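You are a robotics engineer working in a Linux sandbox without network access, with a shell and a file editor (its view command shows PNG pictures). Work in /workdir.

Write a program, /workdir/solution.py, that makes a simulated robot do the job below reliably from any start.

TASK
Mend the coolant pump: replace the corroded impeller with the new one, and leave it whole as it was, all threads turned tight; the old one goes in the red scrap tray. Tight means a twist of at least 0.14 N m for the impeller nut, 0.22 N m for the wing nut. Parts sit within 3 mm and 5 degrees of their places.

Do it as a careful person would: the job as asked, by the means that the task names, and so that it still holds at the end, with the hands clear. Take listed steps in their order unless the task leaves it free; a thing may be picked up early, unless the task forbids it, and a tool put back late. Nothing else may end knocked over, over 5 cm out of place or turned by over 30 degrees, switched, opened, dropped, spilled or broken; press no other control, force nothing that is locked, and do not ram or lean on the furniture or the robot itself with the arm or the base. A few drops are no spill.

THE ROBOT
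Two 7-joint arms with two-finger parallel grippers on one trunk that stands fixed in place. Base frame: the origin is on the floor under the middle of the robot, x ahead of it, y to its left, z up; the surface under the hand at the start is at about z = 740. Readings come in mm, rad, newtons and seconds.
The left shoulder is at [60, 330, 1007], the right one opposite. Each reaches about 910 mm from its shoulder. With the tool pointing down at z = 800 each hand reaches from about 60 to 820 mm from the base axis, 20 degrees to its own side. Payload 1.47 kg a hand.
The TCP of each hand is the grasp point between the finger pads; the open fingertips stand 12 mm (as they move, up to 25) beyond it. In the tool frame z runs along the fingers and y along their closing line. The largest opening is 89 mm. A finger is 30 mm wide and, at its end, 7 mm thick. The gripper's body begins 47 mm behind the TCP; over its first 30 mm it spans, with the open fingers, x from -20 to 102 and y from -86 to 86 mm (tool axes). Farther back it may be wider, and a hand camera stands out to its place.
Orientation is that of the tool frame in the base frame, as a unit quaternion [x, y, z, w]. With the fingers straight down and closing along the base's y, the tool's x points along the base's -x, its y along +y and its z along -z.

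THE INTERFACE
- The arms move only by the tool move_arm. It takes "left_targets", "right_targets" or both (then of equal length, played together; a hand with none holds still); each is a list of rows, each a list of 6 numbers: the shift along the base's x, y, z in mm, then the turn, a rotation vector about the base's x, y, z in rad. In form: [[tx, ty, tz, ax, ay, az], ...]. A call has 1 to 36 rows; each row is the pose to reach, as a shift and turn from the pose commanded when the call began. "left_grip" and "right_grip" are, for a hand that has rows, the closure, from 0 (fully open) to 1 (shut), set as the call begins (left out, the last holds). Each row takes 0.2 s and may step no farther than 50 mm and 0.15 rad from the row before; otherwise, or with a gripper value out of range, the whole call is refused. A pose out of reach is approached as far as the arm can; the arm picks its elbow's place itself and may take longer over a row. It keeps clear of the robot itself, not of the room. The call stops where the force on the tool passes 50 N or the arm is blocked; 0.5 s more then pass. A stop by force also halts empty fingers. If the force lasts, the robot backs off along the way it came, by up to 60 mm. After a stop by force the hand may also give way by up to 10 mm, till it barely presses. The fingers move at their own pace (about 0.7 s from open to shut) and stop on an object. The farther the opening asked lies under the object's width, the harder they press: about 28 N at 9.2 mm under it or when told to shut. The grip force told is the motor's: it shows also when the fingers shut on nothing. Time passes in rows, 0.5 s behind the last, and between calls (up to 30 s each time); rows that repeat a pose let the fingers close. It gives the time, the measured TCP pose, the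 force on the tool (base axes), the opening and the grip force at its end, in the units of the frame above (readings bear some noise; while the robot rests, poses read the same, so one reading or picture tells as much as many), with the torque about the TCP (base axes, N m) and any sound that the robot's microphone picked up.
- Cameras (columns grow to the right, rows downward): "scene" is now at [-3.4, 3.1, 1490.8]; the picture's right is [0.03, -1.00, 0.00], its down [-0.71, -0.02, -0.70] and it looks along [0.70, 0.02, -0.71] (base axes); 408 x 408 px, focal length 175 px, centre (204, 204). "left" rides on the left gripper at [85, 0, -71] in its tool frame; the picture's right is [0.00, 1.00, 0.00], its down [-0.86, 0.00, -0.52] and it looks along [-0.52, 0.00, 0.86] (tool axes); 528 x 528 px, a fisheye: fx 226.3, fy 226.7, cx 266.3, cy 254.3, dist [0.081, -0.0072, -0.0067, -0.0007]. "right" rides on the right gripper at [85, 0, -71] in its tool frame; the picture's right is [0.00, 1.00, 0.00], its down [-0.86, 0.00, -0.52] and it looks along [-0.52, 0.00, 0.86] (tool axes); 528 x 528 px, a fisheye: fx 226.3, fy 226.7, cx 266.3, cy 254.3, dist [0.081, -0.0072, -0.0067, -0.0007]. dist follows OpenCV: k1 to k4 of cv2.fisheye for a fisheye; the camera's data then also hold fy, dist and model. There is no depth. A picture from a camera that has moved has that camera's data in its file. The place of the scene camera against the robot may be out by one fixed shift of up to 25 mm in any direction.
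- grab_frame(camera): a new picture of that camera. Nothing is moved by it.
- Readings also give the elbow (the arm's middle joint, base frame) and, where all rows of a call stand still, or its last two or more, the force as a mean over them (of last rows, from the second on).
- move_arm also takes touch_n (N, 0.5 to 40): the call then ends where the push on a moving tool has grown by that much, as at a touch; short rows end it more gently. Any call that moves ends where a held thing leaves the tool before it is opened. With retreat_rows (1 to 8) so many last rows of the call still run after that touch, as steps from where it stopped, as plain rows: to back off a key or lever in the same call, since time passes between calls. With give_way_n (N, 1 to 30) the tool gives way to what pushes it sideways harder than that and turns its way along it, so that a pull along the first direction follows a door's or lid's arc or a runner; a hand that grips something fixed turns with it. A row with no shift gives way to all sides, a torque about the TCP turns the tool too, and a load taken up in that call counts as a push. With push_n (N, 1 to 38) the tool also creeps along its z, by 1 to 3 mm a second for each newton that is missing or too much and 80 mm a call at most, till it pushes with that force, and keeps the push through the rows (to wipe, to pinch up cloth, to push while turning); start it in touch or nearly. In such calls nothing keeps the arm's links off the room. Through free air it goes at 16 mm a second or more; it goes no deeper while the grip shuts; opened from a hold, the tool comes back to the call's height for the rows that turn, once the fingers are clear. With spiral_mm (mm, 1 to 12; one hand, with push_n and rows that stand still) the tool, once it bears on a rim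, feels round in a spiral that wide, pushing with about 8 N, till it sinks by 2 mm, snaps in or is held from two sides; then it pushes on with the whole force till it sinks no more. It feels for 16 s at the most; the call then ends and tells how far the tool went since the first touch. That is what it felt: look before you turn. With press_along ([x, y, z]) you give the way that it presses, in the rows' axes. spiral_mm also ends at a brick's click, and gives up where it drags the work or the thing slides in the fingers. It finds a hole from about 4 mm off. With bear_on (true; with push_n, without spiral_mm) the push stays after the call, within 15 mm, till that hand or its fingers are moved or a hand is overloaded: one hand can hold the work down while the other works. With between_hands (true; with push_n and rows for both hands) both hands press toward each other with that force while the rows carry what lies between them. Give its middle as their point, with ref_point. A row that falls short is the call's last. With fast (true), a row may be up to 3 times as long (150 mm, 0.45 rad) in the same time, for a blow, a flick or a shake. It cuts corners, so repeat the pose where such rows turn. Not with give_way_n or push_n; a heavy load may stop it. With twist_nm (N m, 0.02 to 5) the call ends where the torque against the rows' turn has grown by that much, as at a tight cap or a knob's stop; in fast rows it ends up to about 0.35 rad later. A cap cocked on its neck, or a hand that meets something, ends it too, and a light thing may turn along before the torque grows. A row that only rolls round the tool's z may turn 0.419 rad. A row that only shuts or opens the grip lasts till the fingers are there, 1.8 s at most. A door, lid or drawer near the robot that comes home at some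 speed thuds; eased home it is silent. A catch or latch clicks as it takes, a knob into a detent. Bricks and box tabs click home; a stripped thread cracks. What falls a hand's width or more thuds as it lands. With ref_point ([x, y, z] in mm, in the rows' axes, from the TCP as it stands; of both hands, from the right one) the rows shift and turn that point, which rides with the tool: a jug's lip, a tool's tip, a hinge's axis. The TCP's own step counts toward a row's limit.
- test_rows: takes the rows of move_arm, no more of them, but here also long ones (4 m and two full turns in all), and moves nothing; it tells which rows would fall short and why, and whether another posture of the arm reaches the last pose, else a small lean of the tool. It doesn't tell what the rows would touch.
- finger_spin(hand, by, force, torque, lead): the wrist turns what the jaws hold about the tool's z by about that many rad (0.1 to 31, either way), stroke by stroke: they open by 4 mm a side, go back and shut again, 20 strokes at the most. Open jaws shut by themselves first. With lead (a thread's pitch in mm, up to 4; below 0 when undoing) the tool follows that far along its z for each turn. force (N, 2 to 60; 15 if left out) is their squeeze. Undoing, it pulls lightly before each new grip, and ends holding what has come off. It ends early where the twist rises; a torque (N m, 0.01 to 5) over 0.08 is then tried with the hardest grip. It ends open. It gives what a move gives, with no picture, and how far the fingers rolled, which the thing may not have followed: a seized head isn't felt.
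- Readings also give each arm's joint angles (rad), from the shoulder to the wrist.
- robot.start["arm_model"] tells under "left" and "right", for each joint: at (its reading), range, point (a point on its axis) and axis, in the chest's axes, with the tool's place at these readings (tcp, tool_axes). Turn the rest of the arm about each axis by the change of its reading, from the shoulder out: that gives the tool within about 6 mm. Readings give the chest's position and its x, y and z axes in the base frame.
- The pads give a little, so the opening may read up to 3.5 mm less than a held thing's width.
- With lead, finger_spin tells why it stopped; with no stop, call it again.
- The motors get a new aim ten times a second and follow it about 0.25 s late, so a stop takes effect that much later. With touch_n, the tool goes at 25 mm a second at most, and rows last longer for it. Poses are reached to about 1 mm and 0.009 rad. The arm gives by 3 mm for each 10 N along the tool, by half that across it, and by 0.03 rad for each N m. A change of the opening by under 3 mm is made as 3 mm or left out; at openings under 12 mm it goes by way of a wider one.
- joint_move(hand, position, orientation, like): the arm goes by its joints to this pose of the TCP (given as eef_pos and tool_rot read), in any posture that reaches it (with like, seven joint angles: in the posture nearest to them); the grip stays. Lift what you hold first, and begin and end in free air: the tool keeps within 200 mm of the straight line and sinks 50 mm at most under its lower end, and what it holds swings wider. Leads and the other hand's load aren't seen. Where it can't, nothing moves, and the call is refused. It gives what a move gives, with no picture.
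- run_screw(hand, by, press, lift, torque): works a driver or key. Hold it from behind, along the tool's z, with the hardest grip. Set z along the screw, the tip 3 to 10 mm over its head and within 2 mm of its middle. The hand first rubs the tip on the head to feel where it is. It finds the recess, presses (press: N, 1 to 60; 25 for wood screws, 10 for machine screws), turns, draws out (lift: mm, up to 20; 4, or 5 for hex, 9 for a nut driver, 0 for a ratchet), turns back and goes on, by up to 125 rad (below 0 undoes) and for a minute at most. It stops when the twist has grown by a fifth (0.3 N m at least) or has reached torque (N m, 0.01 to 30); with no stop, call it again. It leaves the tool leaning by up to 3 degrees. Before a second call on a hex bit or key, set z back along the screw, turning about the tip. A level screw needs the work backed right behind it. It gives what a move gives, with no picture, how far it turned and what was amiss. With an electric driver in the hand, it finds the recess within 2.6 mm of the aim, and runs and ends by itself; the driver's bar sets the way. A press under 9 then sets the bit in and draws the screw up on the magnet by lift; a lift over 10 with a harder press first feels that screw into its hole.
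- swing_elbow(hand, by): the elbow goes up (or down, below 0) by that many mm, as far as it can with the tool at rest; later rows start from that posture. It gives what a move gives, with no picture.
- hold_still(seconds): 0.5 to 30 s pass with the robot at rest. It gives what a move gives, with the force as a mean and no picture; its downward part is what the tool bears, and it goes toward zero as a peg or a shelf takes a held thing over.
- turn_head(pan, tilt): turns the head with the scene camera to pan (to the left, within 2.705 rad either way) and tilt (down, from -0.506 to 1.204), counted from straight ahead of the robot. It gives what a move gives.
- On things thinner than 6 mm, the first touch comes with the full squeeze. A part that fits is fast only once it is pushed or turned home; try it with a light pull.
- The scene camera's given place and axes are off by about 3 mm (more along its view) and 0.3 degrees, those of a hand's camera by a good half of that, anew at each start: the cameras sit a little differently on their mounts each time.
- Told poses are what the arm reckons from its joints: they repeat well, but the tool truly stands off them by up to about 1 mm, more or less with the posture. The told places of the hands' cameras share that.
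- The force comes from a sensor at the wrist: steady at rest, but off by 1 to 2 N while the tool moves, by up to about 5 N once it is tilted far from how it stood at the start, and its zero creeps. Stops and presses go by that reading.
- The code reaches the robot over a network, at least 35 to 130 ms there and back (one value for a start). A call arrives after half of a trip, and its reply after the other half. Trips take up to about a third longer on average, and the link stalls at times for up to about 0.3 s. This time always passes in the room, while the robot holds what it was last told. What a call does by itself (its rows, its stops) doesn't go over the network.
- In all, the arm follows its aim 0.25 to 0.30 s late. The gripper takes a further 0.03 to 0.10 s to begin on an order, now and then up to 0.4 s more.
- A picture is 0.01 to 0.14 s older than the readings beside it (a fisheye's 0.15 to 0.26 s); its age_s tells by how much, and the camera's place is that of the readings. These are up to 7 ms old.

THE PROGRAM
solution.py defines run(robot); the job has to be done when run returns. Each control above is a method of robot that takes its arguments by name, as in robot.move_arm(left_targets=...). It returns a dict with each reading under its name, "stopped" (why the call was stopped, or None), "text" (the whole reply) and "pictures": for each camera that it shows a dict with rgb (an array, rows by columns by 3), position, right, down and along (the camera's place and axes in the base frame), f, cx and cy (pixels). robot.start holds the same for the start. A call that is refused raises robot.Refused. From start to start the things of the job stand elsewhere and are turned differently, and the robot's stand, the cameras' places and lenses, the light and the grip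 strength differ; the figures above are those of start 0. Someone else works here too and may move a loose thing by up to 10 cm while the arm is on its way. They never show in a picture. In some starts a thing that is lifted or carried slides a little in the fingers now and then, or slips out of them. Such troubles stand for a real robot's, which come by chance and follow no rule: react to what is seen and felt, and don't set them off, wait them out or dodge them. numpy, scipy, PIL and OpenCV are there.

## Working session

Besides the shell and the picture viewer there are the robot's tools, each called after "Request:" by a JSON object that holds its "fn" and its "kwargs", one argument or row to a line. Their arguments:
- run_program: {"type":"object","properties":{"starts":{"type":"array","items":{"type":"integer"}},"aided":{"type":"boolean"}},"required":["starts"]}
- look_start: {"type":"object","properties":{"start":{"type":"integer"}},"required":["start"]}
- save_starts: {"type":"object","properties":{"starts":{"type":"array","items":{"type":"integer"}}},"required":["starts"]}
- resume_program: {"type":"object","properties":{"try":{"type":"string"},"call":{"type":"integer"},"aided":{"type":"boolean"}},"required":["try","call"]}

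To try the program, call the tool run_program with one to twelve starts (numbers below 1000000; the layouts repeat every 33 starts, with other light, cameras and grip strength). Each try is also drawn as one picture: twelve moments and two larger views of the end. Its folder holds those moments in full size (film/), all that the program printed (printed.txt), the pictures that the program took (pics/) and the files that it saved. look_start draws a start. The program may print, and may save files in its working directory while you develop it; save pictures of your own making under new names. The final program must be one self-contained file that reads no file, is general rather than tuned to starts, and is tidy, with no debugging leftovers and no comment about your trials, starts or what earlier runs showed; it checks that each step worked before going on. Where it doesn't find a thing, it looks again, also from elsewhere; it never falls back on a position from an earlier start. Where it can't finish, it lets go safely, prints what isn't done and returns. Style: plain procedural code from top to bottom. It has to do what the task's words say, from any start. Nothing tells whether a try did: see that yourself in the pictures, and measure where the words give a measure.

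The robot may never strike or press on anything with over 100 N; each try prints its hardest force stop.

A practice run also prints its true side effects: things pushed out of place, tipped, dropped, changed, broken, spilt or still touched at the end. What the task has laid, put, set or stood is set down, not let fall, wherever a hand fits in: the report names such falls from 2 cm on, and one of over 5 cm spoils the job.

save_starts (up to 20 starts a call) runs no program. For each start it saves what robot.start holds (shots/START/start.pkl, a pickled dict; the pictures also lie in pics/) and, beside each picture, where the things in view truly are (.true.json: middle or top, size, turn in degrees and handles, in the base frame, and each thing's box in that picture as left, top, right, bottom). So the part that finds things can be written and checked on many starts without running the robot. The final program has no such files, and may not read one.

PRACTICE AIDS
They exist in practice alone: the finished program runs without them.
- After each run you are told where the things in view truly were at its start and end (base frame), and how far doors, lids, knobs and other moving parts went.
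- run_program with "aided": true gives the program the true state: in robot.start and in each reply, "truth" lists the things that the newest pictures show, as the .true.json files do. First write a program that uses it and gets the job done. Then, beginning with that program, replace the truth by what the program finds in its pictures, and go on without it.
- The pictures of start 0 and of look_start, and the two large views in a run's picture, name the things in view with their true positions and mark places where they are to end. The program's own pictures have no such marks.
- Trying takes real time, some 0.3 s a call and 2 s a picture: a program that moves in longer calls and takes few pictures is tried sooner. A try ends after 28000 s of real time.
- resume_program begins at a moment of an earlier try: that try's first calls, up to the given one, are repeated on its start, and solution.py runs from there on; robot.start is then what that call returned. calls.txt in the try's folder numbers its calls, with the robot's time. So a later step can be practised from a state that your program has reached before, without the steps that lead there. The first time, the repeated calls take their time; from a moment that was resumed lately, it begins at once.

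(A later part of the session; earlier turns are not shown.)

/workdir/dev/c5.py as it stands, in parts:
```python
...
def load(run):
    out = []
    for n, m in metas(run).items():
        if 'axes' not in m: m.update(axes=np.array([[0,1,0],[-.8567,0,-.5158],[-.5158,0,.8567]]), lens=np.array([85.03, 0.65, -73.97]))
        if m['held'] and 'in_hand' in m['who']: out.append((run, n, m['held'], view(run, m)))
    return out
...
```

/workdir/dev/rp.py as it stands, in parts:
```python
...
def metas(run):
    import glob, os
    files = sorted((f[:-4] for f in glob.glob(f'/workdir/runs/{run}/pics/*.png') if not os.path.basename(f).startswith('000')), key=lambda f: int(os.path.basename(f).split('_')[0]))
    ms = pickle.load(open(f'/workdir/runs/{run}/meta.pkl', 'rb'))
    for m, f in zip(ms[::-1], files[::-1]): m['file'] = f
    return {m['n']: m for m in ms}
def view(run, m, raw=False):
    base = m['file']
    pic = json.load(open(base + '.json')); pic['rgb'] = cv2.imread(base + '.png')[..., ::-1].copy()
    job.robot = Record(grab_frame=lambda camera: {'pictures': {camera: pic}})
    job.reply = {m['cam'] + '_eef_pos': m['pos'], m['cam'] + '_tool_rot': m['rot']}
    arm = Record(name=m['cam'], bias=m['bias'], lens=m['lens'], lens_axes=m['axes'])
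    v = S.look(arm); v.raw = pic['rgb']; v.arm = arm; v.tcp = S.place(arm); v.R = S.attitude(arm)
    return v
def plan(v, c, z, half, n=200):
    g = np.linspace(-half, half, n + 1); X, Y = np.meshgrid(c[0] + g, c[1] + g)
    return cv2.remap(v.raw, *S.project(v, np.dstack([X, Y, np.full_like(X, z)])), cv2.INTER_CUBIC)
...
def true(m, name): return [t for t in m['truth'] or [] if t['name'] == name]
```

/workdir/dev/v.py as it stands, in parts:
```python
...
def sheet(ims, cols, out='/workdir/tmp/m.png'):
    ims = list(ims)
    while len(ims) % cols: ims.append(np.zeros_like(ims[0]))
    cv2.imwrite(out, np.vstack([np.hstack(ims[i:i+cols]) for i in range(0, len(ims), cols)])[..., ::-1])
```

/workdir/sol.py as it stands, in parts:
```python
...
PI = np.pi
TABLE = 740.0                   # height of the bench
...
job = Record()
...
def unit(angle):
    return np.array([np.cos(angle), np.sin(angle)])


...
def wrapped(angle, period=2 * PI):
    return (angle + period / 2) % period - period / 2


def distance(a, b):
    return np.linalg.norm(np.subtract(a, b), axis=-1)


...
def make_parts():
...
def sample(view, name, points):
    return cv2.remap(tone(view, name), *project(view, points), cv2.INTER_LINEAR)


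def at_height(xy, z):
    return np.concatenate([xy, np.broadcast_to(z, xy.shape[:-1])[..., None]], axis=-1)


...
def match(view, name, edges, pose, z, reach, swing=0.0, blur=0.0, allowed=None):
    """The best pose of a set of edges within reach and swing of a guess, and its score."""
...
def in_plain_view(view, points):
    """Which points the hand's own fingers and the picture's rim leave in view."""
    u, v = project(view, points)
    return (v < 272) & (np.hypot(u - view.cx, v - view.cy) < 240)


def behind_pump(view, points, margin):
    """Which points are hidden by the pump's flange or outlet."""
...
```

Request:
{"fn": "run_program", "kwargs": {
  "starts": [264,265,266,267,268,269,270,271,272,273],
  "aided": true
}}

```text
start 264: the program ran to its end; ended at 619 s after 414 calls; force stops 0; side effects: none; picture: runs/030_start264/film.png
truly, at the start (base frame, mm): new impeller middle [598.0, -156.0, 753.0], turned -14.0 degrees; pump cover middle [685.0, -100.0, 837.0], turned -90.0 degrees; wing nut middle [685.0, -40.0, 836.0], turned -90.0 degrees; wing nut middle [685.0, -160.0, 836.0], turned -90.0 degrees; red scrap tray top [676.0, 54.0, 744.0], turned -49.0 degrees
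truly, at the end (base frame, mm): new impeller middle [598.0, -156.0, 753.0], turned -14.0 degrees; pump cover middle [625.0, -360.0, 758.0], turned -90.0 degrees; impeller nut middle [505.0, -264.0, 750.0], turned 0.0 degrees; wing nut middle [527.0, -192.0, 747.0], turned -142.0 degrees; wing nut middle [487.0, -73.0, 748.0], turned 133.0 degrees; corroded impeller middle [685.0, -100.0, 817.0], turned -90.0 degrees; red scrap tray top [676.0, 54.0, 744.0], turned -49.0 degrees
The pump is mended and the corroded impeller lies in the scrap tray.

start 265: the program ran to its end; ended at 643 s after 460 calls; force stops 0; side effects: none; picture: runs/030_start265/film.png
truly, at the start (base frame, mm): new impeller middle [680.0, -155.0, 753.0], turned -177.0 degrees; pump cover middle [585.0, 50.0, 837.0], turned -90.0 degrees; wing nut middle [585.0, 110.0, 836.0], turned -90.0 degrees; wing nut middle [585.0, -10.0, 836.0], turned -90.0 degrees; red scrap tray top [583.0, 196.0, 744.0], turned 159.0 degrees; scrap tray middle [583.0, 196.0, 752.0], turned 159.0 degrees
truly, at the end (base frame, mm): new impeller middle [680.0, -155.0, 753.0], turned -177.0 degrees; pump cover middle [345.0, 30.0, 758.0], turned -89.0 degrees; impeller nut middle [341.0, 153.0, 750.0], turned 175.0 degrees; wing nut middle [447.0, 140.0, 748.0], turned 133.0 degrees; wing nut middle [425.0, 206.0, 750.0], turned 81.0 degrees; corroded impeller middle [585.0, 50.0, 817.0], turned -90.0 degrees; red scrap tray top [583.0, 196.0, 744.0], turned 159.0 degrees; scrap tray middle [583.0, 196.0, 752.0], turned 159.0 degrees
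Stopped: the left hand was stopped: stopped in row 22 (left hand): the arm was blocked (hand on something outside); the commanded pose is now the measured one.
Not done: tip.

start 266: the program ran to its end; ended at 523 s after 335 calls; force stops 0; side effects: none; picture: runs/030_start266/film.png
truly, at the start (base frame, mm): new impeller middle [632.0, -209.0, 753.0], turned -175.0 degrees; pump cover middle [585.0, -100.0, 837.0], turned -90.0 degrees; wing nut middle [585.0, -40.0, 836.0], turned -90.0 degrees; wing nut middle [585.0, -160.0, 836.0], turned -90.0 degrees; red scrap tray top [565.0, 54.0, 744.0], turned -50.0 degrees; scrap tray middle [565.0, 54.0, 752.0], turned -50.0 degrees
truly, at the end (base frame, mm): new impeller middle [632.0, -209.0, 753.0], turned -175.0 degrees; pump cover middle [405.0, -340.0, 758.0], turned -90.0 degrees; impeller nut middle [345.0, -201.0, 747.0], turned -95.0 degrees; wing nut middle [426.0, -152.0, 748.0], turned -146.0 degrees; wing nut middle [530.0, -229.0, 750.0], turned -117.0 degrees; corroded impeller middle [585.0, -100.0, 817.0], turned -90.0 degrees; red scrap tray top [565.0, 54.0, 744.0], turned -50.0 degrees
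Stopped: the right arm does not reach far enough.
Not done: tip.

start 267: the program ran to its end; ended at 402 s after 217 calls; force stops 0; side effects: none; picture: runs/030_start267/film.png
truly, at the start (base frame, mm): new impeller middle [652.0, -196.0, 753.0], turned -87.0 degrees; pump cover middle [635.0, 0.0, 837.0], turned -90.0 degrees; wing nut middle [635.0, 60.0, 836.0], turned -90.0 degrees; wing nut middle [635.0, -60.0, 836.0], turned -90.0 degrees; red scrap tray top [603.0, 155.0, 744.0], turned 70.0 degrees; scrap tray middle [603.0, 155.0, 752.0], turned 70.0 degrees
truly, at the end (base frame, mm): new impeller middle [652.0, -196.0, 753.0], turned -87.0 degrees; pump cover middle [435.0, -80.0, 758.0], turned -90.0 degrees; impeller nut middle [375.0, 80.0, 747.0], turned -84.0 degrees; wing nut middle [477.0, 34.0, 750.0], turned 77.0 degrees; wing nut middle [435.0, 159.0, 750.0], turned -94.0 degrees; corroded impeller middle [635.0, 0.0, 817.0], turned -90.0 degrees; red scrap tray top [603.0, 155.0, 744.0], turned 70.0 degrees
Stopped: the left arm falls short.
Not done: tip.

start 268: the program ran to its end; ended at 723 s after 525 calls; force stops 0; side effects: none; picture: runs/030_start268/film.png
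truly, at the start (base frame, mm): new impeller middle [747.0, -65.0, 753.0], turned 123.0 degrees; pump cover middle [585.0, -50.0, 837.0], turned -90.0 degrees; impeller nut middle [585.0, -50.0, 837.0], turned -90.0 degrees; wing nut middle [585.0, 10.0, 836.0], turned -90.0 degrees; wing nut middle [585.0, -110.0, 836.0], turned -90.0 degrees; red scrap tray top [670.0, 180.0, 744.0], turned -90.0 degrees
truly, at the end (base frame, mm): new impeller middle [747.0, -65.0, 753.0], turned 123.0 degrees; pump cover middle [405.0, -291.0, 758.0], turned -90.0 degrees; impeller nut middle [360.0, -134.0, 750.0], turned -2.0 degrees; wing nut middle [394.0, 7.0, 750.0], turned -75.0 degrees; wing nut middle [417.0, -71.0, 748.0], turned -147.0 degrees; corroded impeller middle [585.0, -50.0, 817.0], turned -90.0 degrees; red scrap tray top [670.0, 180.0, 744.0], turned -90.0 degrees
The pump is mended and the corroded impeller lies in the scrap tray.

start 269: the program ran to its end; ended at 524 s after 348 calls; force stops 0; side effects: none; picture: runs/030_start269/film.png
truly, at the start (base frame, mm): new impeller middle [659.0, -214.0, 753.0], turned 80.0 degrees; pump cover middle [585.0, -50.0, 837.0], turned -90.0 degrees; wing nut middle [585.0, 10.0, 836.0], turned -90.0 degrees; wing nut middle [585.0, -110.0, 836.0], turned -90.0 degrees; red scrap tray top [670.0, 180.0, 744.0], turned -90.0 degrees
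truly, at the end (base frame, mm): new impeller middle [659.0, -214.0, 753.0], turned 80.0 degrees; pump cover middle [404.0, -289.0, 758.0], turned -90.0 degrees; impeller nut middle [519.0, -358.0, 747.0], turned -64.0 degrees; wing nut middle [453.0, -114.0, 750.0], turned -93.0 degrees; wing nut middle [525.0, -191.0, 750.0], turned -105.0 degrees; corroded impeller middle [585.0, -50.0, 817.0], turned -90.0 degrees; red scrap tray top [670.0, 180.0, 744.0], turned -90.0 degrees
Stopped: the right arm falls short.
Not done: tip.

start 270: the program ran to its end; ended at 567 s after 402 calls; force stops 0; side effects: none; picture: runs/030_start270/film.png
truly, at the start (base frame, mm): new impeller middle [728.0, -169.0, 753.0], turned 4.0 degrees; pump cover middle [635.0, -50.0, 837.0], turned -90.0 degrees; wing nut middle [635.0, 10.0, 836.0], turned -90.0 degrees; wing nut middle [635.0, -110.0, 836.0], turned -90.0 degrees; red scrap tray top [720.0, 180.0, 744.0], turned -90.0 degrees
truly, at the end (base frame, mm): new impeller middle [728.0, -169.0, 753.0], turned 4.0 degrees; pump cover middle [455.0, -291.0, 758.0], turned -90.0 degrees; impeller nut middle [573.0, -217.0, 747.0], turned 52.0 degrees; wing nut middle [487.0, -27.0, 748.0], turned -130.0 degrees; wing nut middle [472.0, -141.0, 748.0], turned -50.0 degrees; corroded impeller middle [635.0, -50.0, 817.0], turned -90.0 degrees; red scrap tray top [720.0, 180.0, 744.0], turned -90.0 degrees
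The pump is mended and the corroded impeller lies in the scrap tray.

start 271: the program ran to its end; ended at 773 s after 544 calls; force stops 0; side effects: none; picture: runs/030_start271/film.png
truly, at the start (base frame, mm): new impeller middle [696.0, -188.0, 753.0], turned -115.0 degrees; pump cover middle [685.0, -50.0, 837.0], turned -90.0 degrees; wing nut middle [685.0, 10.0, 836.0], turned -90.0 degrees; wing nut middle [685.0, -110.0, 836.0], turned -90.0 degrees; red scrap tray top [724.0, 101.0, 744.0], turned 53.0 degrees; scrap tray middle [724.0, 101.0, 752.0], turned 53.0 degrees
truly, at the end (base frame, mm): new impeller middle [696.0, -188.0, 753.0], turned -115.0 degrees; pump cover middle [566.0, -291.0, 758.0], turned -90.0 degrees; impeller nut middle [463.0, -176.0, 750.0], turned 0.0 degrees; wing nut middle [546.0, 49.0, 750.0], turned 77.0 degrees; wing nut middle [527.0, -120.0, 748.0], turned -144.0 degrees; corroded impeller middle [685.0, -50.0, 817.0], turned -90.0 degrees; red scrap tray top [724.0, 101.0, 744.0], turned 53.0 degrees
Stopped: the first wing nut cannot be picked up.
Not done: tip.

start 272: the program ran to its end; ended at 450 s after 268 calls; force stops 0; side effects: none; picture: runs/030_start272/film.png
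truly, at the start (base frame, mm): new impeller middle [642.0, -200.0, 753.0], turned -137.0 degrees; pump cover middle [585.0, -50.0, 837.0], turned -90.0 degrees; wing nut middle [585.0, 10.0, 836.0], turned -90.0 degrees; wing nut middle [585.0, -110.0, 836.0], turned -90.0 degrees; red scrap tray top [579.0, 109.0, 744.0], turned -165.0 degrees; scrap tray middle [579.0, 109.0, 752.0], turned -165.0 degrees
truly, at the end (base frame, mm): new impeller middle [642.0, -200.0, 753.0], turned -137.0 degrees; pump cover middle [405.0, -290.0, 758.0], turned -90.0 degrees; impeller nut middle [405.0, -70.0, 747.0], turned -94.0 degrees; wing nut middle [444.0, -91.0, 750.0], turned 94.0 degrees; wing nut middle [532.0, -172.0, 750.0], turned -91.0 degrees; corroded impeller middle [585.0, -50.0, 817.0], turned -90.0 degrees; red scrap tray top [579.0, 109.0, 744.0], turned -165.0 degrees
Stopped: the right hand was stopped: stopped in row 19 (right hand): the arm was blocked; the commanded pose is now the measured one.
Not done: tip.

start 273: the program ran to its end; ended at 422 s after 232 calls; force stops 0; side effects: none; picture: runs/030_start273/film.png
truly, at the start (base frame, mm): new impeller middle [508.0, 96.0, 753.0], turned -113.0 degrees; pump cover middle [585.0, 0.0, 837.0], turned -90.0 degrees; wing nut middle [585.0, 60.0, 836.0], turned -90.0 degrees; wing nut middle [585.0, -60.0, 836.0], turned -90.0 degrees; red scrap tray top [722.0, -81.0, 744.0], turned -91.0 degrees
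truly, at the end (base frame, mm): new impeller middle [508.0, 96.0, 753.0], turned -113.0 degrees; pump cover middle [366.0, -39.0, 758.0], turned -90.0 degrees; impeller nut middle [406.0, 0.0, 747.0], turned -96.0 degrees; wing nut middle [600.0, 247.0, 748.0], turned 71.0 degrees; wing nut middle [466.0, 199.0, 750.0], turned -93.0 degrees; corroded impeller middle [585.0, 0.0, 817.0], turned -90.0 degrees; red scrap tray top [722.0, -81.0, 744.0], turned -91.0 degrees
The cover slipped out of the fingers.
Stopped: the left hand was stopped: stopped in row 21 (left hand): the arm was blocked (hand on something outside); the commanded pose is now the measured one.
Not done: tip.
```

```bash
cd /workdir && for d in runs/030_*; do echo "## $(basename $d)"; grep -B1 "@@ joints" $d/log.txt | grep "^#" | sed 's/.* p(/p(/; s/M(.*STOP:stopped in row [0-9]* ([a-z ]*)://' | cut -c1-75 | paste -sd'|' >/dev/null; grep "@@ TIP\|@@ joints\|@@ LANDED\|blocked\|short by" $d/log.txt | sed "s/{'name'.*'centre': //; s/'size.*'yaw'://; s/'foot_top.*}//; s/@@ //; s/F(.*STOP//; s/hand would fall short//" | cut -c1-170 ; done | head -130
```

```text
## 030_start264
TIP first wing nut 0 1.15
joints [-1.121, 1.122, 0.977, 2.014, 0.314, 0.799, -2.15] [220.1, -560.0, 1107.9]
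LANDED first wing nut 0 [526.0, -192.0, 747.0],  -143.0, 'tilt': 121,  from [ 545.61701122 -239.72850869]
TIP second wing nut 1 1.3
joints [1.929, -1.653, -1.965, 2.22, -0.419, 0.487, -1.604] [207.0, -585.0, 963.0]
LANDED second wing nut 1 [487.0, -73.0, 748.0],  133.0, 'tilt': 90,  from [505.61701122 -99.72850869]
TIP impeller nut 0 1.15
joints [2.279, -0.761, -2.576, 2.066, 0.785, 1.063, -2.543] [234.0, -489.0, 1188.9]
LANDED impeller nut 0 [505.0, -264.0, 750.0],  0.0, 'tilt': 90,  from [ 505.61701122 -279.72850869]
## 030_start265
TIP first wing nut 2 0.5561590425522436
LANDED first wing nut 2 [447.0, 140.0, 748.0],  133.0, 'tilt': 90,  from [425.36978419 150.61604135]
TIP second wing nut 2 0.5239730500455071
LANDED second wing nut 2 [428.0, 210.0, 750.0],  -104.0, 'tilt': 0,  from [425.36978419 230.61604135]
TIP impeller nut 1 1.3
joints [1.218, -1.719, -2.225, 2.649, -0.901, 0.733, -1.489] [1.0, 612.2, 932.0]
LANDED impeller nut 1 [341.0, 153.0, 750.0],  175.0, 'tilt': 90,  from [345.36978419 170.61604135]
TIP second wing nut 1 1.3
#451 t623 l n33 to3 p(426.5 230.4 782.3) y1.57 l0.963 :stopped in row 22 (left hand): the arm was blocked (hand on  the left wrist leant on something, up to 57 N hardest 
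#456 t636 l n10 to3 p(427.6 230.9 781.4) y1.53 l0.962 :stopped in row 6 (left hand): the arm was blocked (hand on s the left wrist leant on something, up to 64 N hardest 
## 030_start266
TIP first wing nut 1 1.3
joints [-1.667, 1.761, 1.133, 2.347, -0.665, 0.794, -1.538] [79.8, -617.1, 929.9]
LANDED first wing nut 1 [426.0, -152.0, 748.0],  -146.0, 'tilt': 90,  from [ 445.15393187 -199.8529816 ]
TIP second wing nut 2 0.6607901090295031
LANDED second wing nut 2 [530.0, -229.0, 750.0],  -117.0, 'tilt': 0,  from [ 525.15393187 -259.8529816 ]
TIP impeller nut 1 1.3
#325 test_rows right : row 5, 6, 7 (row 5: the arm would meet the robot's body; short by 0.0 mm and 1.484 rad; another posture of the arm reaches the last pose)
## 030_start267
TIP first wing nut 0 1.15
joints [2.498, -1.346, -2.283, 1.731, -2.648, -0.606, 0.883] [318.0, 473.9, 1038.9]
#216 t398 l n9 p(475.0 61.3 900.8) y1.56 l0.417 F(-0.2 0.3 -0.2) M(-0.04 -0.03 0.01) g50.0 j71.9  left hand out of reach, approached as far as the arm can: row 7 (row 7: 
## 030_start268
TIP first wing nut 1 1.3
joints [-2.449, -0.81, 2.321, 2.304, 1.693, 1.84, -2.887] [266.9, -208.0, 1183.0]
LANDED first wing nut 1 [456.0, -117.0, 750.0],  -79.0, 'tilt': 0,  from [ 444.7833478  -149.98671872]
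TIP second wing nut 1 1.3
joints [-0.71, 0.833, 0.536, 2.018, 0.979, 1.112, -2.613] [265.0, -471.0, 1171.1]
LANDED second wing nut 1 [526.0, -177.0, 750.0],  -102.0, 'tilt': 0,  from [ 524.7833478  -209.98671872]
TIP impeller nut 0 1.15
joints [1.763, -1.059, -2.014, 2.705, 0.452, 0.34, -2.351] [157.1, -583.0, 1130.9]
LANDED impeller nut 0 [360.0, -134.0, 750.0],  -2.0, 'tilt': 90,  from [ 364.7833478  -149.98671872]
TIP first wing nut 2 0.3634399590588321
LANDED first wing nut 2 [394.0, 7.0, 750.0],  -75.0, 'tilt': 180,  from [404.7833478  -49.98671872]
TIP second wing nut 2 0.7210215260317496
LANDED second wing nut 2 [417.0, -71.0, 748.0],  -147.0, 'tilt': 90,  from [ 444.7833478  -149.98671872]
## 030_start269
TIP first wing nut 1 1.3
joints [-2.482, -0.791, 2.351, 2.299, 1.672, 1.81, -2.89] [268.1, -216.0, 1187.0]
LANDED first wing nut 1 [453.0, -114.0, 750.0],  -93.0, 'tilt': 0,  from [ 445.55358661 -150.3165067 ]
TIP second wing nut 0 1.15
joints [-1.428, 1.768, 1.262, 2.086, -0.74, 0.85, -1.422] [149.9, -603.9, 934.1]
LANDED second wing nut 0 [525.0, -191.0, 750.0],  -105.0, 'tilt': 0,  from [ 525.55358661 -210.3165067 ]
TIP impeller nut 1 1.3
#328 t502 r n16 p(365.1 -150.4 899.7) y-2.44 l0.611 F(-0.1 -0.9 0.1) M(0.09 0.04 0.05) g19.7 j70.7  right hand out of reach, approached as far as the arm can: row 9 (row 
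#332 t508 r n7 to4 p(365.1 -150.6 813.6) y-2.43 l0.964 F(0.0 -0.7 0.1) M(0.00 0.05 0.07) g19.7 j70.4  right hand out of reach, approached as far as the arm can: row 1 (ro
#333 test_rows right : row 4, 5, 6 (row 4: the arm would meet the robot's body; short by 49.0 mm and 0.0 rad; another posture of the arm reaches the last pose)
#334 test_rows right : row 3, 4, 5, 6 (row 3: the arm would meet the robot's body; short by 0.0 mm and 0.07 rad; another posture of the arm reaches the last pose)
#335 test_rows right : row 3, 4, 5, 6 (row 3: the arm would meet the robot's body; short by 58.0 mm and 0.0 rad; no clear posture reaches the last pose from here; it does
#336 test_rows right : row 3, 4, 5, 6 (row 3: the arm would meet the robot's body; short by 74.0 mm and 0.0 rad; another posture of the arm reaches the last pose)
#337 test_rows right : row 3, 4, 5, 6 (row 3: the arm would meet the robot's body; short by 127.0 mm and 0.0 rad; another posture of the arm reaches the last pose)
#338 test_rows right : row 4 (row 4: the arm would meet the robot's body; short by 189.0 mm and 0.0 rad; another posture of the arm reaches the last pose)
#344 t517 r n7 to4 p(527.3 -350.0 802.8) y-2.30 l0.964 :stopped in row 7 (right hand): the arm was blocked (hand on  the right wrist leant on something, up to 56 N hardes
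## 030_start270
TIP first wing nut 2 0.769881504408613
LANDED first wing nut 2 [487.0, -27.0, 748.0],  -130.0, 'tilt': 90,  from [ 495.78605539 -150.43112158]
TIP second wing nut 2 0.49685686979999666
LANDED second wing nut 2 [472.0, -141.0, 748.0],  -50.0, 'tilt': 90,  from [ 495.78605539 -150.43112158]
TIP impeller nut 1 1.3
joints [-0.419, 0.864, 0.255, 1.794, 1.115, 1.292, -2.59] [299.0, -422.0, 1159.1]
LANDED impeller nut 1 [573.0, -217.0, 747.0],  52.0, 'tilt': 180,  from [ 575.78605539 -210.43112158]
## 030_start271
TIP first wing nut 0 1.15
joints [-0.407, 1.386, 0.75, 1.342, -2.571, -0.799, 0.96] [345.0, 414.1, 1023.1]
#251 test_rows left : row 3, 4, 5, 6 (row 3: joint 6, 7 at its end (1 is at the shoulder); short by 126.0 mm and 0.0 rad; another posture of the arm reaches the last pose
LANDED first wing nut 0 [545.0, 18.0, 750.0],  78.0, 'tilt': 0,  from [544.96520437  49.7423781 ]
#256 test_rows left : row 4, 6 (row 4: joint 6, 7 at its end (1 is at the shoulder); short by 8.0 mm and 0.0 rad; another posture of the arm reaches the last pose)
#257 test_rows left : row 5, 6, 7 (row 5: joint 6 at its end (1 is at the shoulder); short by 20.0 mm and 0.0 rad; another posture of the arm reaches the last pose)
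#258 test_rows left : row 3, 4, 5, 6, 7 (row 3: joint 6, 7 at its end (1 is at the shoulder); short by 1.0 mm and 0.646 rad; another posture of the arm reaches the last p
#259 test_rows left : row 4, 5, 6 (row 4: joint 6, 7 at its end (1 is at the shoulder); short by 87.0 mm and 0.0 rad; another posture of the arm reaches the last pose)
#260 test_rows left : row 4, 6 (row 4: joint 6, 7 at its end (1 is at the shoulder); short by 8.0 mm and 0.0 rad; another posture of the arm reaches the last pose)
#261 test_rows left : row 5, 6, 7 (row 5: joint 6 at its end (1 is at the shoulder); short by 20.0 mm and 0.0 rad; another posture of the arm reaches the last pose)
#262 test_rows left : row 3, 4, 5, 6, 7 (row 3: joint 6, 7 at its end (1 is at the shoulder); short by 1.0 mm and 0.646 rad; another posture of the arm reaches the last p
#263 test_rows left : row 4, 5, 6 (row 4: joint 6, 7 at its end (1 is at the shoulder); short by 87.0 mm and 0.0 rad; another posture of the arm reaches the last pose)
TIP second wing nut 2 0.593424690405693
LANDED second wing nut 2 [527.0, -120.0, 748.0],  -144.0, 'tilt': 90,  from [ 544.96520437 -150.2576219 ]
TIP impeller nut 0 1.15
joints [1.716, -1.414, -2.014, 2.354, -0.344, 0.581, -1.705] [149.1, -613.0, 1031.2]
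LANDED impeller nut 0 [463.0, -176.0, 750.0],  0.0, 'tilt': 90,  from [ 464.96520437 -190.2576219 ]
#401 test_rows left : row 5, 6, 7 (row 5: joint 6 at its end (1 is at the shoulder); short by 22.0 mm and 0.0 rad; another posture of the arm reaches the last pose)
## 030_start272
TIP first wing nut 2 0.4183102786004537
LANDED first wing nut 2 [444.0, -91.0, 750.0],  94.0, 'tilt': 180,  from [ 445.16026742 -149.91474276]
TIP second wing nut 1 1.3
#259 t429 r n33 to3 p(528.0 -210.0 784.7) y-1.57 l0.963 :stopped in row 19 (right hand): the arm was blocked; the com the right wrist leant on something, up to 36 N
#264 t442 r n10 to3 p(529.2 -209.3 783.6) y-1.52 l0.963 :stopped in row 3 (right hand): the arm was blocked (hand on  the right wrist leant on something, up to 46 N harde
## 030_start273
TIP first wing nut 1 1.3
#216 t396 l n33 to3 p(407.3 99.2 794.7) y1.57 l0.962 :stopped in row 21 (left hand): the arm was blocked (hand on  the left wrist leant on something, up to 57 N hardest p
#220 t407 l n13 p(406.2 100.4 900.6) y2.66 l0.961 F(-1.4 -0.3 -0.4) M(0.03 -0.10 0.14) g16.0 j7-0.4  left hand out of reach, approached as far as the arm can: row 9 (row 
#221 test_rows left : row 3, 4, 5, 6 (row 3: joint 1, 6 at its end (1 is at the shoulder); short by 79.0 mm and 0.0 rad; another posture of the arm reaches the last pose)
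#222 test_rows left : row 3, 4, 5, 6 (row 3: joint 1, 6 at its end (1 is at the shoulder); short by 132.0 mm and 0.017 rad; another posture of the arm reaches the last po
#228 t414 l n7 to4 p(525.1 278.5 810.8) y2.56 l0.963 :stopped in row 6 (left hand): the arm was blocked (forearm o the left forearm leant on something, up to 55 N hardest
```

```bash
cd /workdir/dev && cat > t2.py <<'E'
from rp import *
from sol import *
import glob, os, time
make_parts()
def drum(r, h): return np.array([[*r * unit(a), z] for a in np.arange(16) * PI / 8 for z in (0, h)])
WING = [(6, 1.5), (15, 8), (18, 15), (16, 20), (11, 20), (6, 10)]
SHAPES = dict(wing=([drum(7.8, 11)] + [np.array([(x, s * r, h) for r, h in WING for x in (-2.25, 2.25)]) for s in (-1, 1)], 15,
                    [(0, 0), (PI / 2, 0.35), (PI / 2, -0.35), (2.11, 0), (PI, 0)]),
              nut=([drum(10, 14)], 7, [(0, 0), (PI / 2, 0)]))
def edge_field(image, floor):
    slope = cv2.Sobel(image, -1, 1, 0) + 1j * cv2.Sobel(image, -1, 0, 1)
    field = slope ** 2 / (np.abs(slope) ** 2 + floor ** 2)
    return np.dstack([field.real, field.imag]).astype('f4')
PX = 0.7
def lie(views, kind, xy, floor=0.25, reach=20):
    pieces, waist, rests = SHAPES[kind]
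    n = int(reach / PX); m = 40
    grid = xy + PX * np.dstack(np.meshgrid(*[np.arange(-n - m, n + m + 1)] * 2))
    fields = [edge_field(np.log(sample(v, 'pale', at_height(grid, TABLE)) + 0.1), floor) for v in views]
    res = []
    for lean, roll in rests:
        best = (-1,)
        for yaw in np.arange(36) * PI / 18:
            turn = Rotation.from_euler('ZYZ', [yaw, -lean, roll])
            solids = [turn.apply(p - [0, 0, waist]) for p in pieces]
            shift = np.r_[xy, TABLE - min(s[:, 2].min() for s in solids)]
            total = 0
            for v, field in zip(views, fields):
                mask = np.zeros((2 * m + 1, 2 * m + 1), 'u1')
                for solid in solids:
                    rays = solid + shift - v.position
                    flat = (v.position + rays * (TABLE - v.position[2]) / rays[:, 2:])[:, :2]
                    cv2.fillConvexPoly(mask, cv2.convexHull((16 * ((flat - xy) / PX + m)).astype('i4')), 255, cv2.LINE_AA, 4)
                outline = edge_field(cv2.GaussianBlur(mask / np.float32(255), (0, 0), 0.7), 3.0)
                total = total + cv2.matchTemplate(field, outline, cv2.TM_CCORR) / np.linalg.norm(outline, axis=2).sum()
            _, score, _, at = cv2.minMaxLoc(total / len(views))
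            best = max(best, (score, lean, yaw, tuple(xy + PX * (np.array(at) - n)), roll))
        res.append(best)
    return sorted(res, reverse=True)
def groups():
    for d in sorted(glob.glob('/workdir/runs/030_*')):
        run = os.path.basename(d); ms = metas(run); G = {}
        for m in ms.values():
            if m.get('tag', ('',))[0] == 'close': G.setdefault(m['tag'], []).append(m)
        for tag, g in G.items():
            key = 'wing nut' if 'wing' in tag[1] else tag[1]
            ts = [t for m in g for t in true(m, key) if distance(t['centre'][:2], tag[3]) < 4]
            if ts: yield run, tag, g, ts[0]
if __name__ == '__main__':
    rng = np.random.default_rng(0)
    for run, tag, g, t in groups():
        if tag[2] != float(sys.argv[1]): continue
        views = [view(run, m) for m in g]; kind = 'wing' if 'wing' in tag[1] else 'nut'
        c = np.array(tag[3]); t0 = time.time()
        r = lie(views, kind, c + rng.uniform(-10, 10, 2), float(sys.argv[2]))
        e = lie(views, kind, c + [0, 55], float(sys.argv[2]))
        b = r[0]
        print(run[-3:], kind, len(views), 'true', t['tilt'], t['yaw'], '-> lean %.0f dyaw %.0f d %s score %.2f; 2nd %.0f %.2f; empty %.2f' % (np.degrees(b[1]), np.degrees(wrapped(b[2] + PI / 2 - np.radians(t['yaw']), PI)), np.round(np.array(b[3]) - c), b[0], np.degrees(r[1][1]), r[1][0], e[0][0]))
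E
python3 t2.py 900 0.25
```

```text
264 wing 4 true 121 -143.0 -> lean 121 dyaw 3 d [-1.  4.] score 0.45; 2nd 90 0.31; empty 0.12
264 wing 4 true 90 133.0 -> lean 90 dyaw -3 d [-2. -2.] score 0.45; 2nd 121 0.39; empty 0.16
264 nut 4 true 90 0.0 -> lean 90 dyaw 0 d [ 1. -0.] score 0.59; 2nd 0 0.48; empty 0.25
265 wing 4 true 90 133.0 -> lean 90 dyaw -3 d [3. 3.] score 0.44; 2nd 121 0.39; empty 0.06
265 wing 4 true 0 -104.0 -> lean 0 dyaw 4 d [0. 0.] score 0.40; 2nd 180 0.24; empty 0.06
265 nut 4 true 90 175.0 -> lean 90 dyaw -5 d [-1.  1.] score 0.62; 2nd 0 0.59; empty 0.07
266 wing 4 true 90 -146.0 -> lean 90 dyaw -4 d [-3.  5.] score 0.42; 2nd 121 0.38; empty 0.18
266 wing 4 true 0 -117.0 -> lean 0 dyaw -3 d [0. 1.] score 0.48; 2nd 180 0.27; empty 0.30
268 wing 4 true 0 -79.0 -> lean 0 dyaw -1 d [-1. -1.] score 0.44; 2nd 180 0.25; empty 0.05
268 wing 4 true 0 -102.0 -> lean 0 dyaw 2 d [0. 1.] score 0.45; 2nd 180 0.24; empty 0.33
268 nut 4 true 90 -2.0 -> lean 90 dyaw 2 d [ 0. -1.] score 0.64; 2nd 0 0.53; empty 0.08
268 wing 4 true 180 -75.0 -> lean 180 dyaw -5 d [-1. -1.] score 0.45; 2nd 0 0.24; empty 0.05
268 wing 4 true 90 -147.0 -> lean 90 dyaw -3 d [ 2. -4.] score 0.43; 2nd 121 0.34; empty 0.25
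269 wing 4 true 0 -93.0 -> lean 0 dyaw 3 d [ 0. -1.] score 0.40; 2nd 90 0.29; empty 0.06
269 wing 4 true 0 -105.0 -> lean 0 dyaw 5 d [1. 0.] score 0.38; 2nd 180 0.24; empty 0.14
270 wing 4 true 90 -130.0 -> lean 90 dyaw 0 d [-3.  3.] score 0.45; 2nd 121 0.38; empty 0.04
270 wing 4 true 90 -50.0 -> lean 90 dyaw 0 d [-2. -3.] score 0.37; 2nd 90 0.34; empty 0.24
270 nut 4 true 180 52.0 -> lean 0 dyaw -62 d [ 1. -0.] score 0.50; 2nd 90 0.34; empty 0.05
271 wing 4 true 90 -144.0 -> lean 90 dyaw -6 d [-3.  3.] score 0.42; 2nd 121 0.40; empty 0.23
271 nut 4 true 90 0.0 -> lean 90 dyaw 0 d [-1. -0.] score 0.68; 2nd 0 0.58; empty 0.04
272 wing 4 true 180 94.0 -> lean 180 dyaw -4 d [-1.  1.] score 0.43; 2nd 90 0.25; empty 0.08
```

```bash
cd /workdir/dev && for a in "900 0.12" "900 0.06" "830 0.12"; do (python3 t2.py $a | awk '{s=s" "$(NF-5) $(NF-2)$NF" |"; if (($5==180&&$2=="nut"?0:$5)!=$9) w++} END{print s; print "wrong", w+0}' > /tmp/o_${a// /_}.txt) & done; wait; tail -n3 /tmp/o_*.txt
cat > t3.py <<'E'
from t2 import *
ims=[]
for d in sorted(glob.glob('/workdir/runs/030_*'))[:7]:
    run=os.path.basename(d); ms=metas(run)
    far=[m for m in ms.values() if m.get('tag',('',))[0]=='far' and any(t['tilt']>5 for t in true(m,'wing nut'))]
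    if not far: continue
    m=far[-3] if len(far)>2 else far[0]; v=view(run,m)
    grid=v.position[:2]+1.5*np.dstack(np.meshgrid(*[np.arange(-133,134)]*2))
    P=at_height(grid,TABLE+8); im=np.log(sample(v,'pale',P)+0.1)
    e=cv2.GaussianBlur(np.abs(im-cv2.GaussianBlur(im,(0,0),1.5)),(0,0),5)
    a=plan(v,v.position[:2],TABLE+8,199.5,266); b=cv2.applyColorMap(np.clip(e*4000,0,255).astype('u1'),cv2.COLORMAP_JET)[...,::-1].copy()
    for t in true(m,'wing nut'):
        p=((np.array(t['centre'][:2])-v.position[:2])/1.5+133).astype(int)
        if (p>0).all() and (p<267).all(): cv2.putText(b,'%.3f'%e[p[1],p[0]],(p[0]+12,p[1]),0,0.4,(255,255,255),1)
    ims+=[a,b]
sheet(ims,6)
E
python3 t3.py
```

```text
==> /tmp/o_830_0.12.txt <==
 0.54;0.35;0.13 | 0.55;0.39;0.19 | 0.64;0.60;0.32 | 0.46;0.41;0.11 | 0.47;0.30;0.11 | 0.69;0.67;0.13 | 0.46;0.39;0.26 | 0.69;0.64;0.14 | 0.51;0.28;0.12 | 0.46;0.37;0.27 | 0.47;0.24;0.19 | 0.53;0.46;0.09 | 0.49;0.39;0.29 | 0.67;0.49;0.12 | 0.44;0.37;0.28 | 0.75;0.68;0.09 |
wrong 0

==> /tmp/o_900_0.06.txt <==
 0.60;0.39;0.17 | 0.59;0.55;0.24 | 0.72;0.65;0.35 | 0.58;0.56;0.18 | 0.49;0.39;0.19 | 0.72;0.70;0.22 | 0.52;0.50;0.31 | 0.56;0.34;0.38 | 0.54;0.36;0.20 | 0.55;0.34;0.41 | 0.74;0.69;0.18 | 0.58;0.33;0.15 | 0.56;0.49;0.37 | 0.47;0.38;0.20 | 0.46;0.34;0.25 | 0.61;0.55;0.14 | 0.53;0.51;0.33 | 0.67;0.49;0.19 | 0.55;0.53;0.35 | 0.76;0.71;0.15 | 0.56;0.37;0.21 |
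wrong 2

==> /tmp/o_900_0.12.txt <==
 0.56;0.36;0.15 | 0.55;0.50;0.21 | 0.68;0.59;0.31 | 0.53;0.50;0.11 | 0.47;0.33;0.12 | 0.68;0.68;0.14 | 0.49;0.46;0.25 | 0.54;0.31;0.34 | 0.52;0.30;0.12 | 0.52;0.30;0.38 | 0.72;0.64;0.13 | 0.54;0.28;0.10 | 0.52;0.44;0.32 | 0.45;0.35;0.12 | 0.44;0.30;0.19 | 0.56;0.50;0.09 | 0.48;0.45;0.27 | 0.61;0.44;0.12 | 0.50;0.50;0.25 | 0.74;0.67;0.08 | 0.52;0.30;0.15 |
wrong 2
```

View /workdir/tmp/m.png

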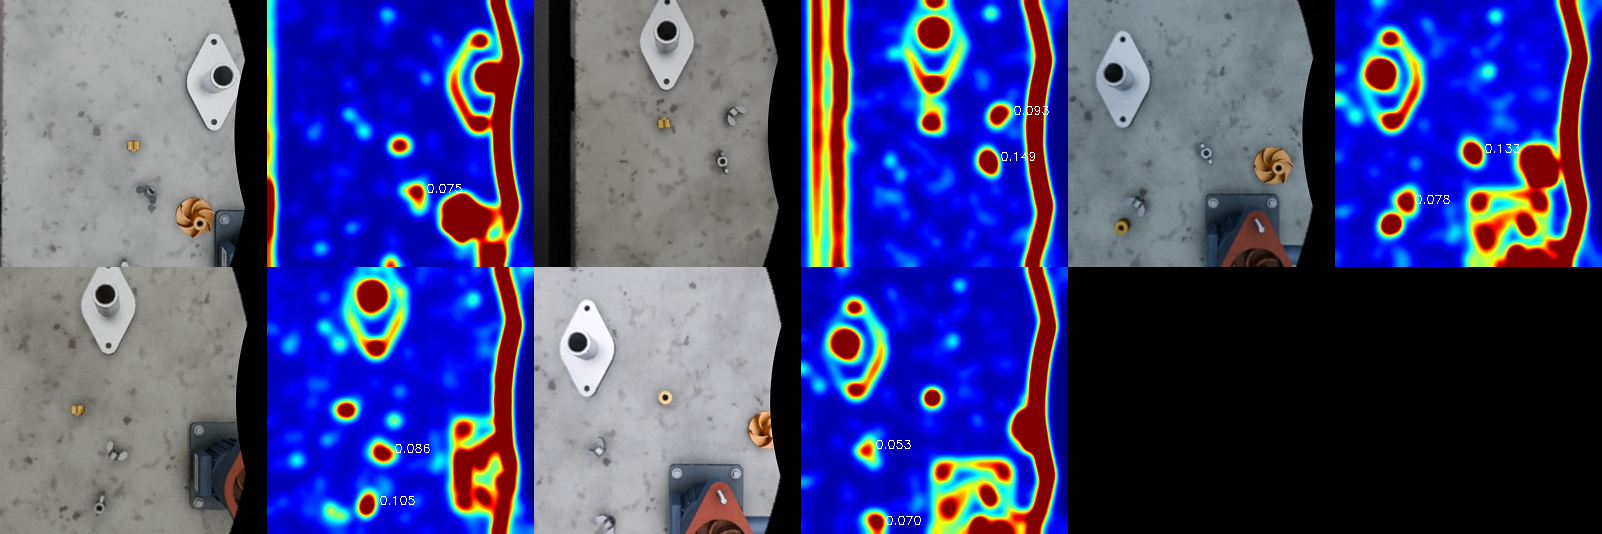

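```bash
cd /workdir/dev && cat > t4.py <<'E'
from t2 import *
from multiprocessing import Pool
cv2.setNumThreads(1)
def one(a):
    run, n = a
    m = metas(run)[n]; v = view(run, m)
    vars(job).update(pickle.load(open(f'/workdir/runs/{run}/state5.pkl', 'rb')))
    grid = v.position[:2] + 1.5 * np.dstack(np.meshgrid(*[np.arange(-160, 161)] * 2))
    im = np.log(sample(v, 'pale', at_height(grid, TABLE + 8)) + 0.1)
    e = cv2.GaussianBlur(np.abs(im - cv2.GaussianBlur(im, (0, 0), 1.5)), (0, 0), 5)
    peaks = grid[(e == cv2.dilate(e, np.ones((11, 11)))) & (e > 0.03)]
    P = at_height(peaks, TABLE + 8)
    good = in_plain_view(v, P) & ~behind_pump(v, P, 3) & (peaks[:, 0] < job.back)
    for o in (job.cover, job.new):
        for at, r, _ in o.posts: good &= distance(peaks, o.xy + at * unit(o.yaw)) > r + 4
    for t in true(m, 'impeller nut'): good &= distance(peaks, t['centre'][:2]) > 14
    W = [np.array(t['centre'][:2]) for t in true(m, 'wing nut')]
    t0 = time.time(); T = {}; F = []
    for xy in peaks[good]:
        r = lie([v], 'wing', xy, 0.25, 10)[0]
        k = [i for i, w in enumerate(W) if distance(w, r[3]) < 16]
        if k: T[k[0]] = max(T.get(k[0], 0), r[0])
        else: F.append((round(r[0], 2), tuple(np.round(np.array(r[3]) - job.pump.xy).astype(int).tolist())))
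    vis = [i for i, w in enumerate(W) if in_plain_view(v, np.r_[w, 748.]) and np.abs(w - v.position[:2]).max() < 235 and not behind_pump(v, np.r_[w, 748.][None], 3)[0]]
    return '%s #%d n%d t%.0f true %s false %s' % (run[-3:], n, good.sum(), time.time() - t0, ['%.2f' % T.get(i, 0) for i in vis], sorted(F)[::-1][:2])
jobs = []
for d in sorted(glob.glob('/workdir/runs/030_*')):
    run = os.path.basename(d)
    jobs += [(run, n) for n, m in metas(run).items() if m.get('tag', ('',))[0] == 'far'][1::2]
with Pool(6) as p: print('\n'.join(p.map(one, jobs)))
E
nproc; python3 t4.py
cat > t5.py <<'E'
from t2 import *
ims=[]
for run, tag, g, t in groups():
    if 'wing' in tag[1]: continue
    vs=[view(run,m) for m in g]
    print(run, tag[2], t['tilt'], ['%.2f'%match(v,*job.nut.bore,np.r_[tag[3],0],TABLE,5)[1] for v in vs])
    if tag[2]==830 and run[-3:] in ('270','268'): ims+=[plan(v,tag[3],750,20,249) for v in vs[:2]]
ms=metas('030_start270')
for m in ms.values():
    ts=true(m,'impeller nut')
    if 'fetch' in m['who'] and ts and distance(ts[0]['centre'][:2],m['pos'][:2])<8: ims.append(plan(view('030_start270',m),ts[0]['centre'][:2],750,20,249))
sheet(ims,5)
E
python3 t5.py
```

```text
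2
264 #226 n10 t8 true ['0.34', '0.48'] false [(0.54, (-74, 171)), (0.48, (-58, 134))]
264 #294 n4 t3 true ['0.36', '0.56'] false [(0.24, (-369, 204)), (0.23, (-366, 137))]
264 #304 n3 t3 true ['0.63', '0.42'] false [(0.26, (-375, 112))]
264 #371 n5 t4 true ['0.37', '0.52'] false [(0.27, (-374, 170)), (0.25, (-374, 127))]
265 #251 n6 t5 true ['0.32', '0.42'] false [(0.48, (-67, 125)), (0.39, (-35, 204))]
265 #316 n10 t8 true ['0.35', '0.40'] false [(0.47, (-43, 53)), (0.43, (-36, 206))]
265 #324 n8 t7 true ['0.54', '0.41'] false [(0.44, (-44, 50)), (0.42, (-52, -47))]
265 #391 n19 t16 true ['0.49'] false [(0.41, (-397, 379)), (0.38, (-409, 388))]
266 #225 n11 t9 true ['0.45', '0.53'] false [(0.48, (-85, 168)), (0.41, (-41, -57))]
266 #288 n7 t6 true ['0.39', '0.45'] false [(0.47, (-47, 45)), (0.44, (47, -51))]
266 #296 n4 t3 true ['0.53'] false [(0.56, (-47, -55)), (0.18, (-206, -372))]
268 #236 n9 t7 true ['0.43', '0.50'] false [(0.42, (-13, -33)), (0.41, (-42, 51))]
268 #281 n9 t7 true ['0.44', '0.43'] false [(0.43, (47, -50)), (0.42, (-42, 66))]
268 #289 n3 t3 true ['0.38', '0.39'] false [(0.52, (-48, -46))]
268 #335 n21 t17 true ['0.54'] false [(0.33, (-372, -190)), (0.33, (-388, 280))]
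268 #399 n7 t3 true ['0.44'] false [(0.27, (-385, -177)), (0.27, (-387, 178))]
268 #410 n8 t7 true ['0.33', '0.52'] false [(0.29, (-387, 103)), (0.26, (-238, 68))]
268 #478 n11 t9 true ['0.50', '0.42'] false [(0.44, (-42, 51)), (0.38, (-12, -31))]
269 #225 n10 t8 true ['0.44', '0.56'] false [(0.42, (-39, 52)), (0.39, (-12, -33))]
269 #270 n9 t7 true ['0.56', '0.39'] false [(0.44, (-48, 47)), (0.43, (-40, -52))]
269 #278 n7 t6 true ['0.46', '0.44'] false [(0.5, (-48, -51)), (0.19, (-2, -74))]
270 #222 n7 t6 true ['0.51', '0.49'] false [(0.41, (-38, 52)), (0.4, (-18, 33))]
270 #285 n6 t5 true ['0.52', '0.39'] false [(0.44, (-48, 46)), (0.42, (-42, -52))]
270 #293 n3 t2 true ['0.37'] false [(0.42, (-48, -55)), (0.22, (-142, -274))]
270 #358 n7 t5 true ['0.43', '0.38'] false [(0.42, (-44, 54)), (0.39, (-43, -53))]
271 #250 n3 t2 true ['0.38'] false [(0.41, (-46, 56)), (0.39, (-23, 136))]
271 #284 n8 t6 true ['0.52', '0.52'] false [(0.46, (-50, 47)), (0.42, (-43, -51))]
271 #292 n8 t2 true ['0.43'] false [(0.46, (-41, -52)), (0.24, (-227, -189))]
271 #357 n11 t5 true ['0.46', '0.56'] false [(0.38, (-393, 37)), (0.35, (-408, 42))]
272 #222 n11 t3 true ['0.35', '0.44'] false [(0.5, (-66, 188)), (0.43, (-44, 54))]
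030_start264 900.0 90 ['0.04', '0.15', '0.20', '0.05']
030_start264 830 90 ['0.06', '0.15', '0.13', '0.05']
030_start265 900.0 90 ['0.05', '0.17', '0.24', '0.05']
030_start265 830 90 ['0.08', '0.11', '0.06', '0.06']
030_start268 900.0 90 ['0.07', '0.16', '0.10', '0.07']
030_start268 830 90 ['0.08', '0.18', '0.24', '0.05']
030_start270 900.0 180 ['0.58', '0.57', '0.52', '0.55']
030_start270 830 180 ['0.65', '0.63', '0.53', '0.54']
030_start271 900.0 90 ['0.08', '0.15', '0.24', '0.06']
030_start271 830 90 ['0.08', '0.08', '0.15', '0.06']
```

View /workdir/tmp/m.png

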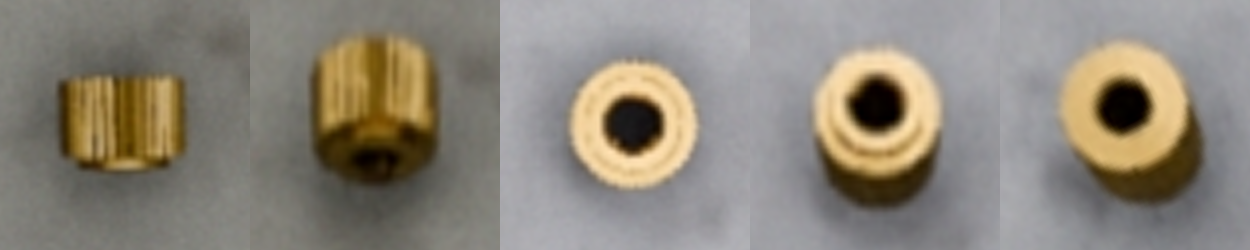

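```bash
cd /workdir/dev && python3 - <<'E'
s=open('t2.py').read()
s=s.replace("def drum(r, h): return np.array([[*r * unit(a), z] for a in np.arange(16) * PI / 8 for z in (0, h)])","def drum(r, *hs): return np.array([[*r * unit(a), z] for a in np.arange(16) * PI / 8 for z in hs])")
s=s.replace("[drum(7.8, 11)] +","[drum(7.8, 0, 11), drum(4.1, 0), drum(4.1, 11)] +")
s=s.replace("([drum(10, 14)], 7, [(0, 0), (PI / 2, 0)])","([drum(10, 2, 14), drum(7, 0, 2), drum(4.1, 0), drum(4.1, 14)], 7, [(0, 0), (PI / 2, 0), (PI, 0)])")
s=s.replace("for solid in solids:\n","for k, solid in enumerate(sorted(solids, key=lambda s: -distance(s.mean(0) + shift, v.position))):\n")
s=s.replace("astype('i4')), 255, cv2.LINE_AA, 4)","astype('i4')), (255, 90, 170, 250, 130)[k], cv2.LINE_AA, 4)")
s=s.replace("(0, 0), 0.7), 3.0)","(0, 0), 0.7), float(os.environ.get('TF', 1.0)))")
open('t6.py','w').write(s)
E
cat > sc.sh <<'E'
python3 t6.py $1 $2 | awk '{s=s" "$2 $5":"$(NF-5) $(NF-2)$NF" |"; if ($5!=$9) {w++; s=s"WRONG"$9}} END{print s; print "wrong", w+0}'
E
(bash sc.sh 900 0.25 > /tmp/a.txt &  bash sc.sh 830 0.25 > /tmp/b.txt; wait); cat /tmp/a.txt /tmp/b.txt
```

```text
 wing121:0.40;0.30;0.12 | wing90:0.42;0.33;0.16 | nut90:0.60;0.43;0.24 | wing90:0.42;0.35;0.06 | wing0:0.39;0.25;0.05 | nut90:0.59;0.52;0.06 | wing90:0.40;0.37;0.20 | wing0:0.48;0.29;0.28 | wing0:0.44;0.25;0.05 | wing0:0.45;0.26;0.30 | nut90:0.62;0.47;0.09 | wing180:0.50;0.23;0.05 | wing90:0.42;0.34;0.24 | wing0:0.40;0.28;0.05 | wing0:0.40;0.26;0.12 | wing90:0.43;0.36;0.04 | wing90:0.36;0.34;0.29 | nut180:0.55;0.47;0.05 |WRONG0 wing90:0.40;0.36;0.25 | nut90:0.67;0.52;0.05 | wing180:0.50;0.22;0.09 |
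wrong 1
 wing121:0.40;0.27;0.11 | wing90:0.42;0.27;0.15 | nut90:0.56;0.42;0.24 | wing90:0.39;0.28;0.06 | wing0:0.41;0.22;0.05 | nut90:0.62;0.50;0.06 | wing90:0.38;0.31;0.22 | nut90:0.62;0.48;0.10 | wing180:0.48;0.20;0.06 | wing90:0.38;0.29;0.18 | wing0:0.44;0.20;0.11 | wing90:0.42;0.32;0.04 | wing90:0.38;0.30;0.33 | nut180:0.61;0.56;0.05 |WRONG0 wing90:0.37;0.30;0.24 | nut90:0.68;0.51;0.05 |
wrong 1
```

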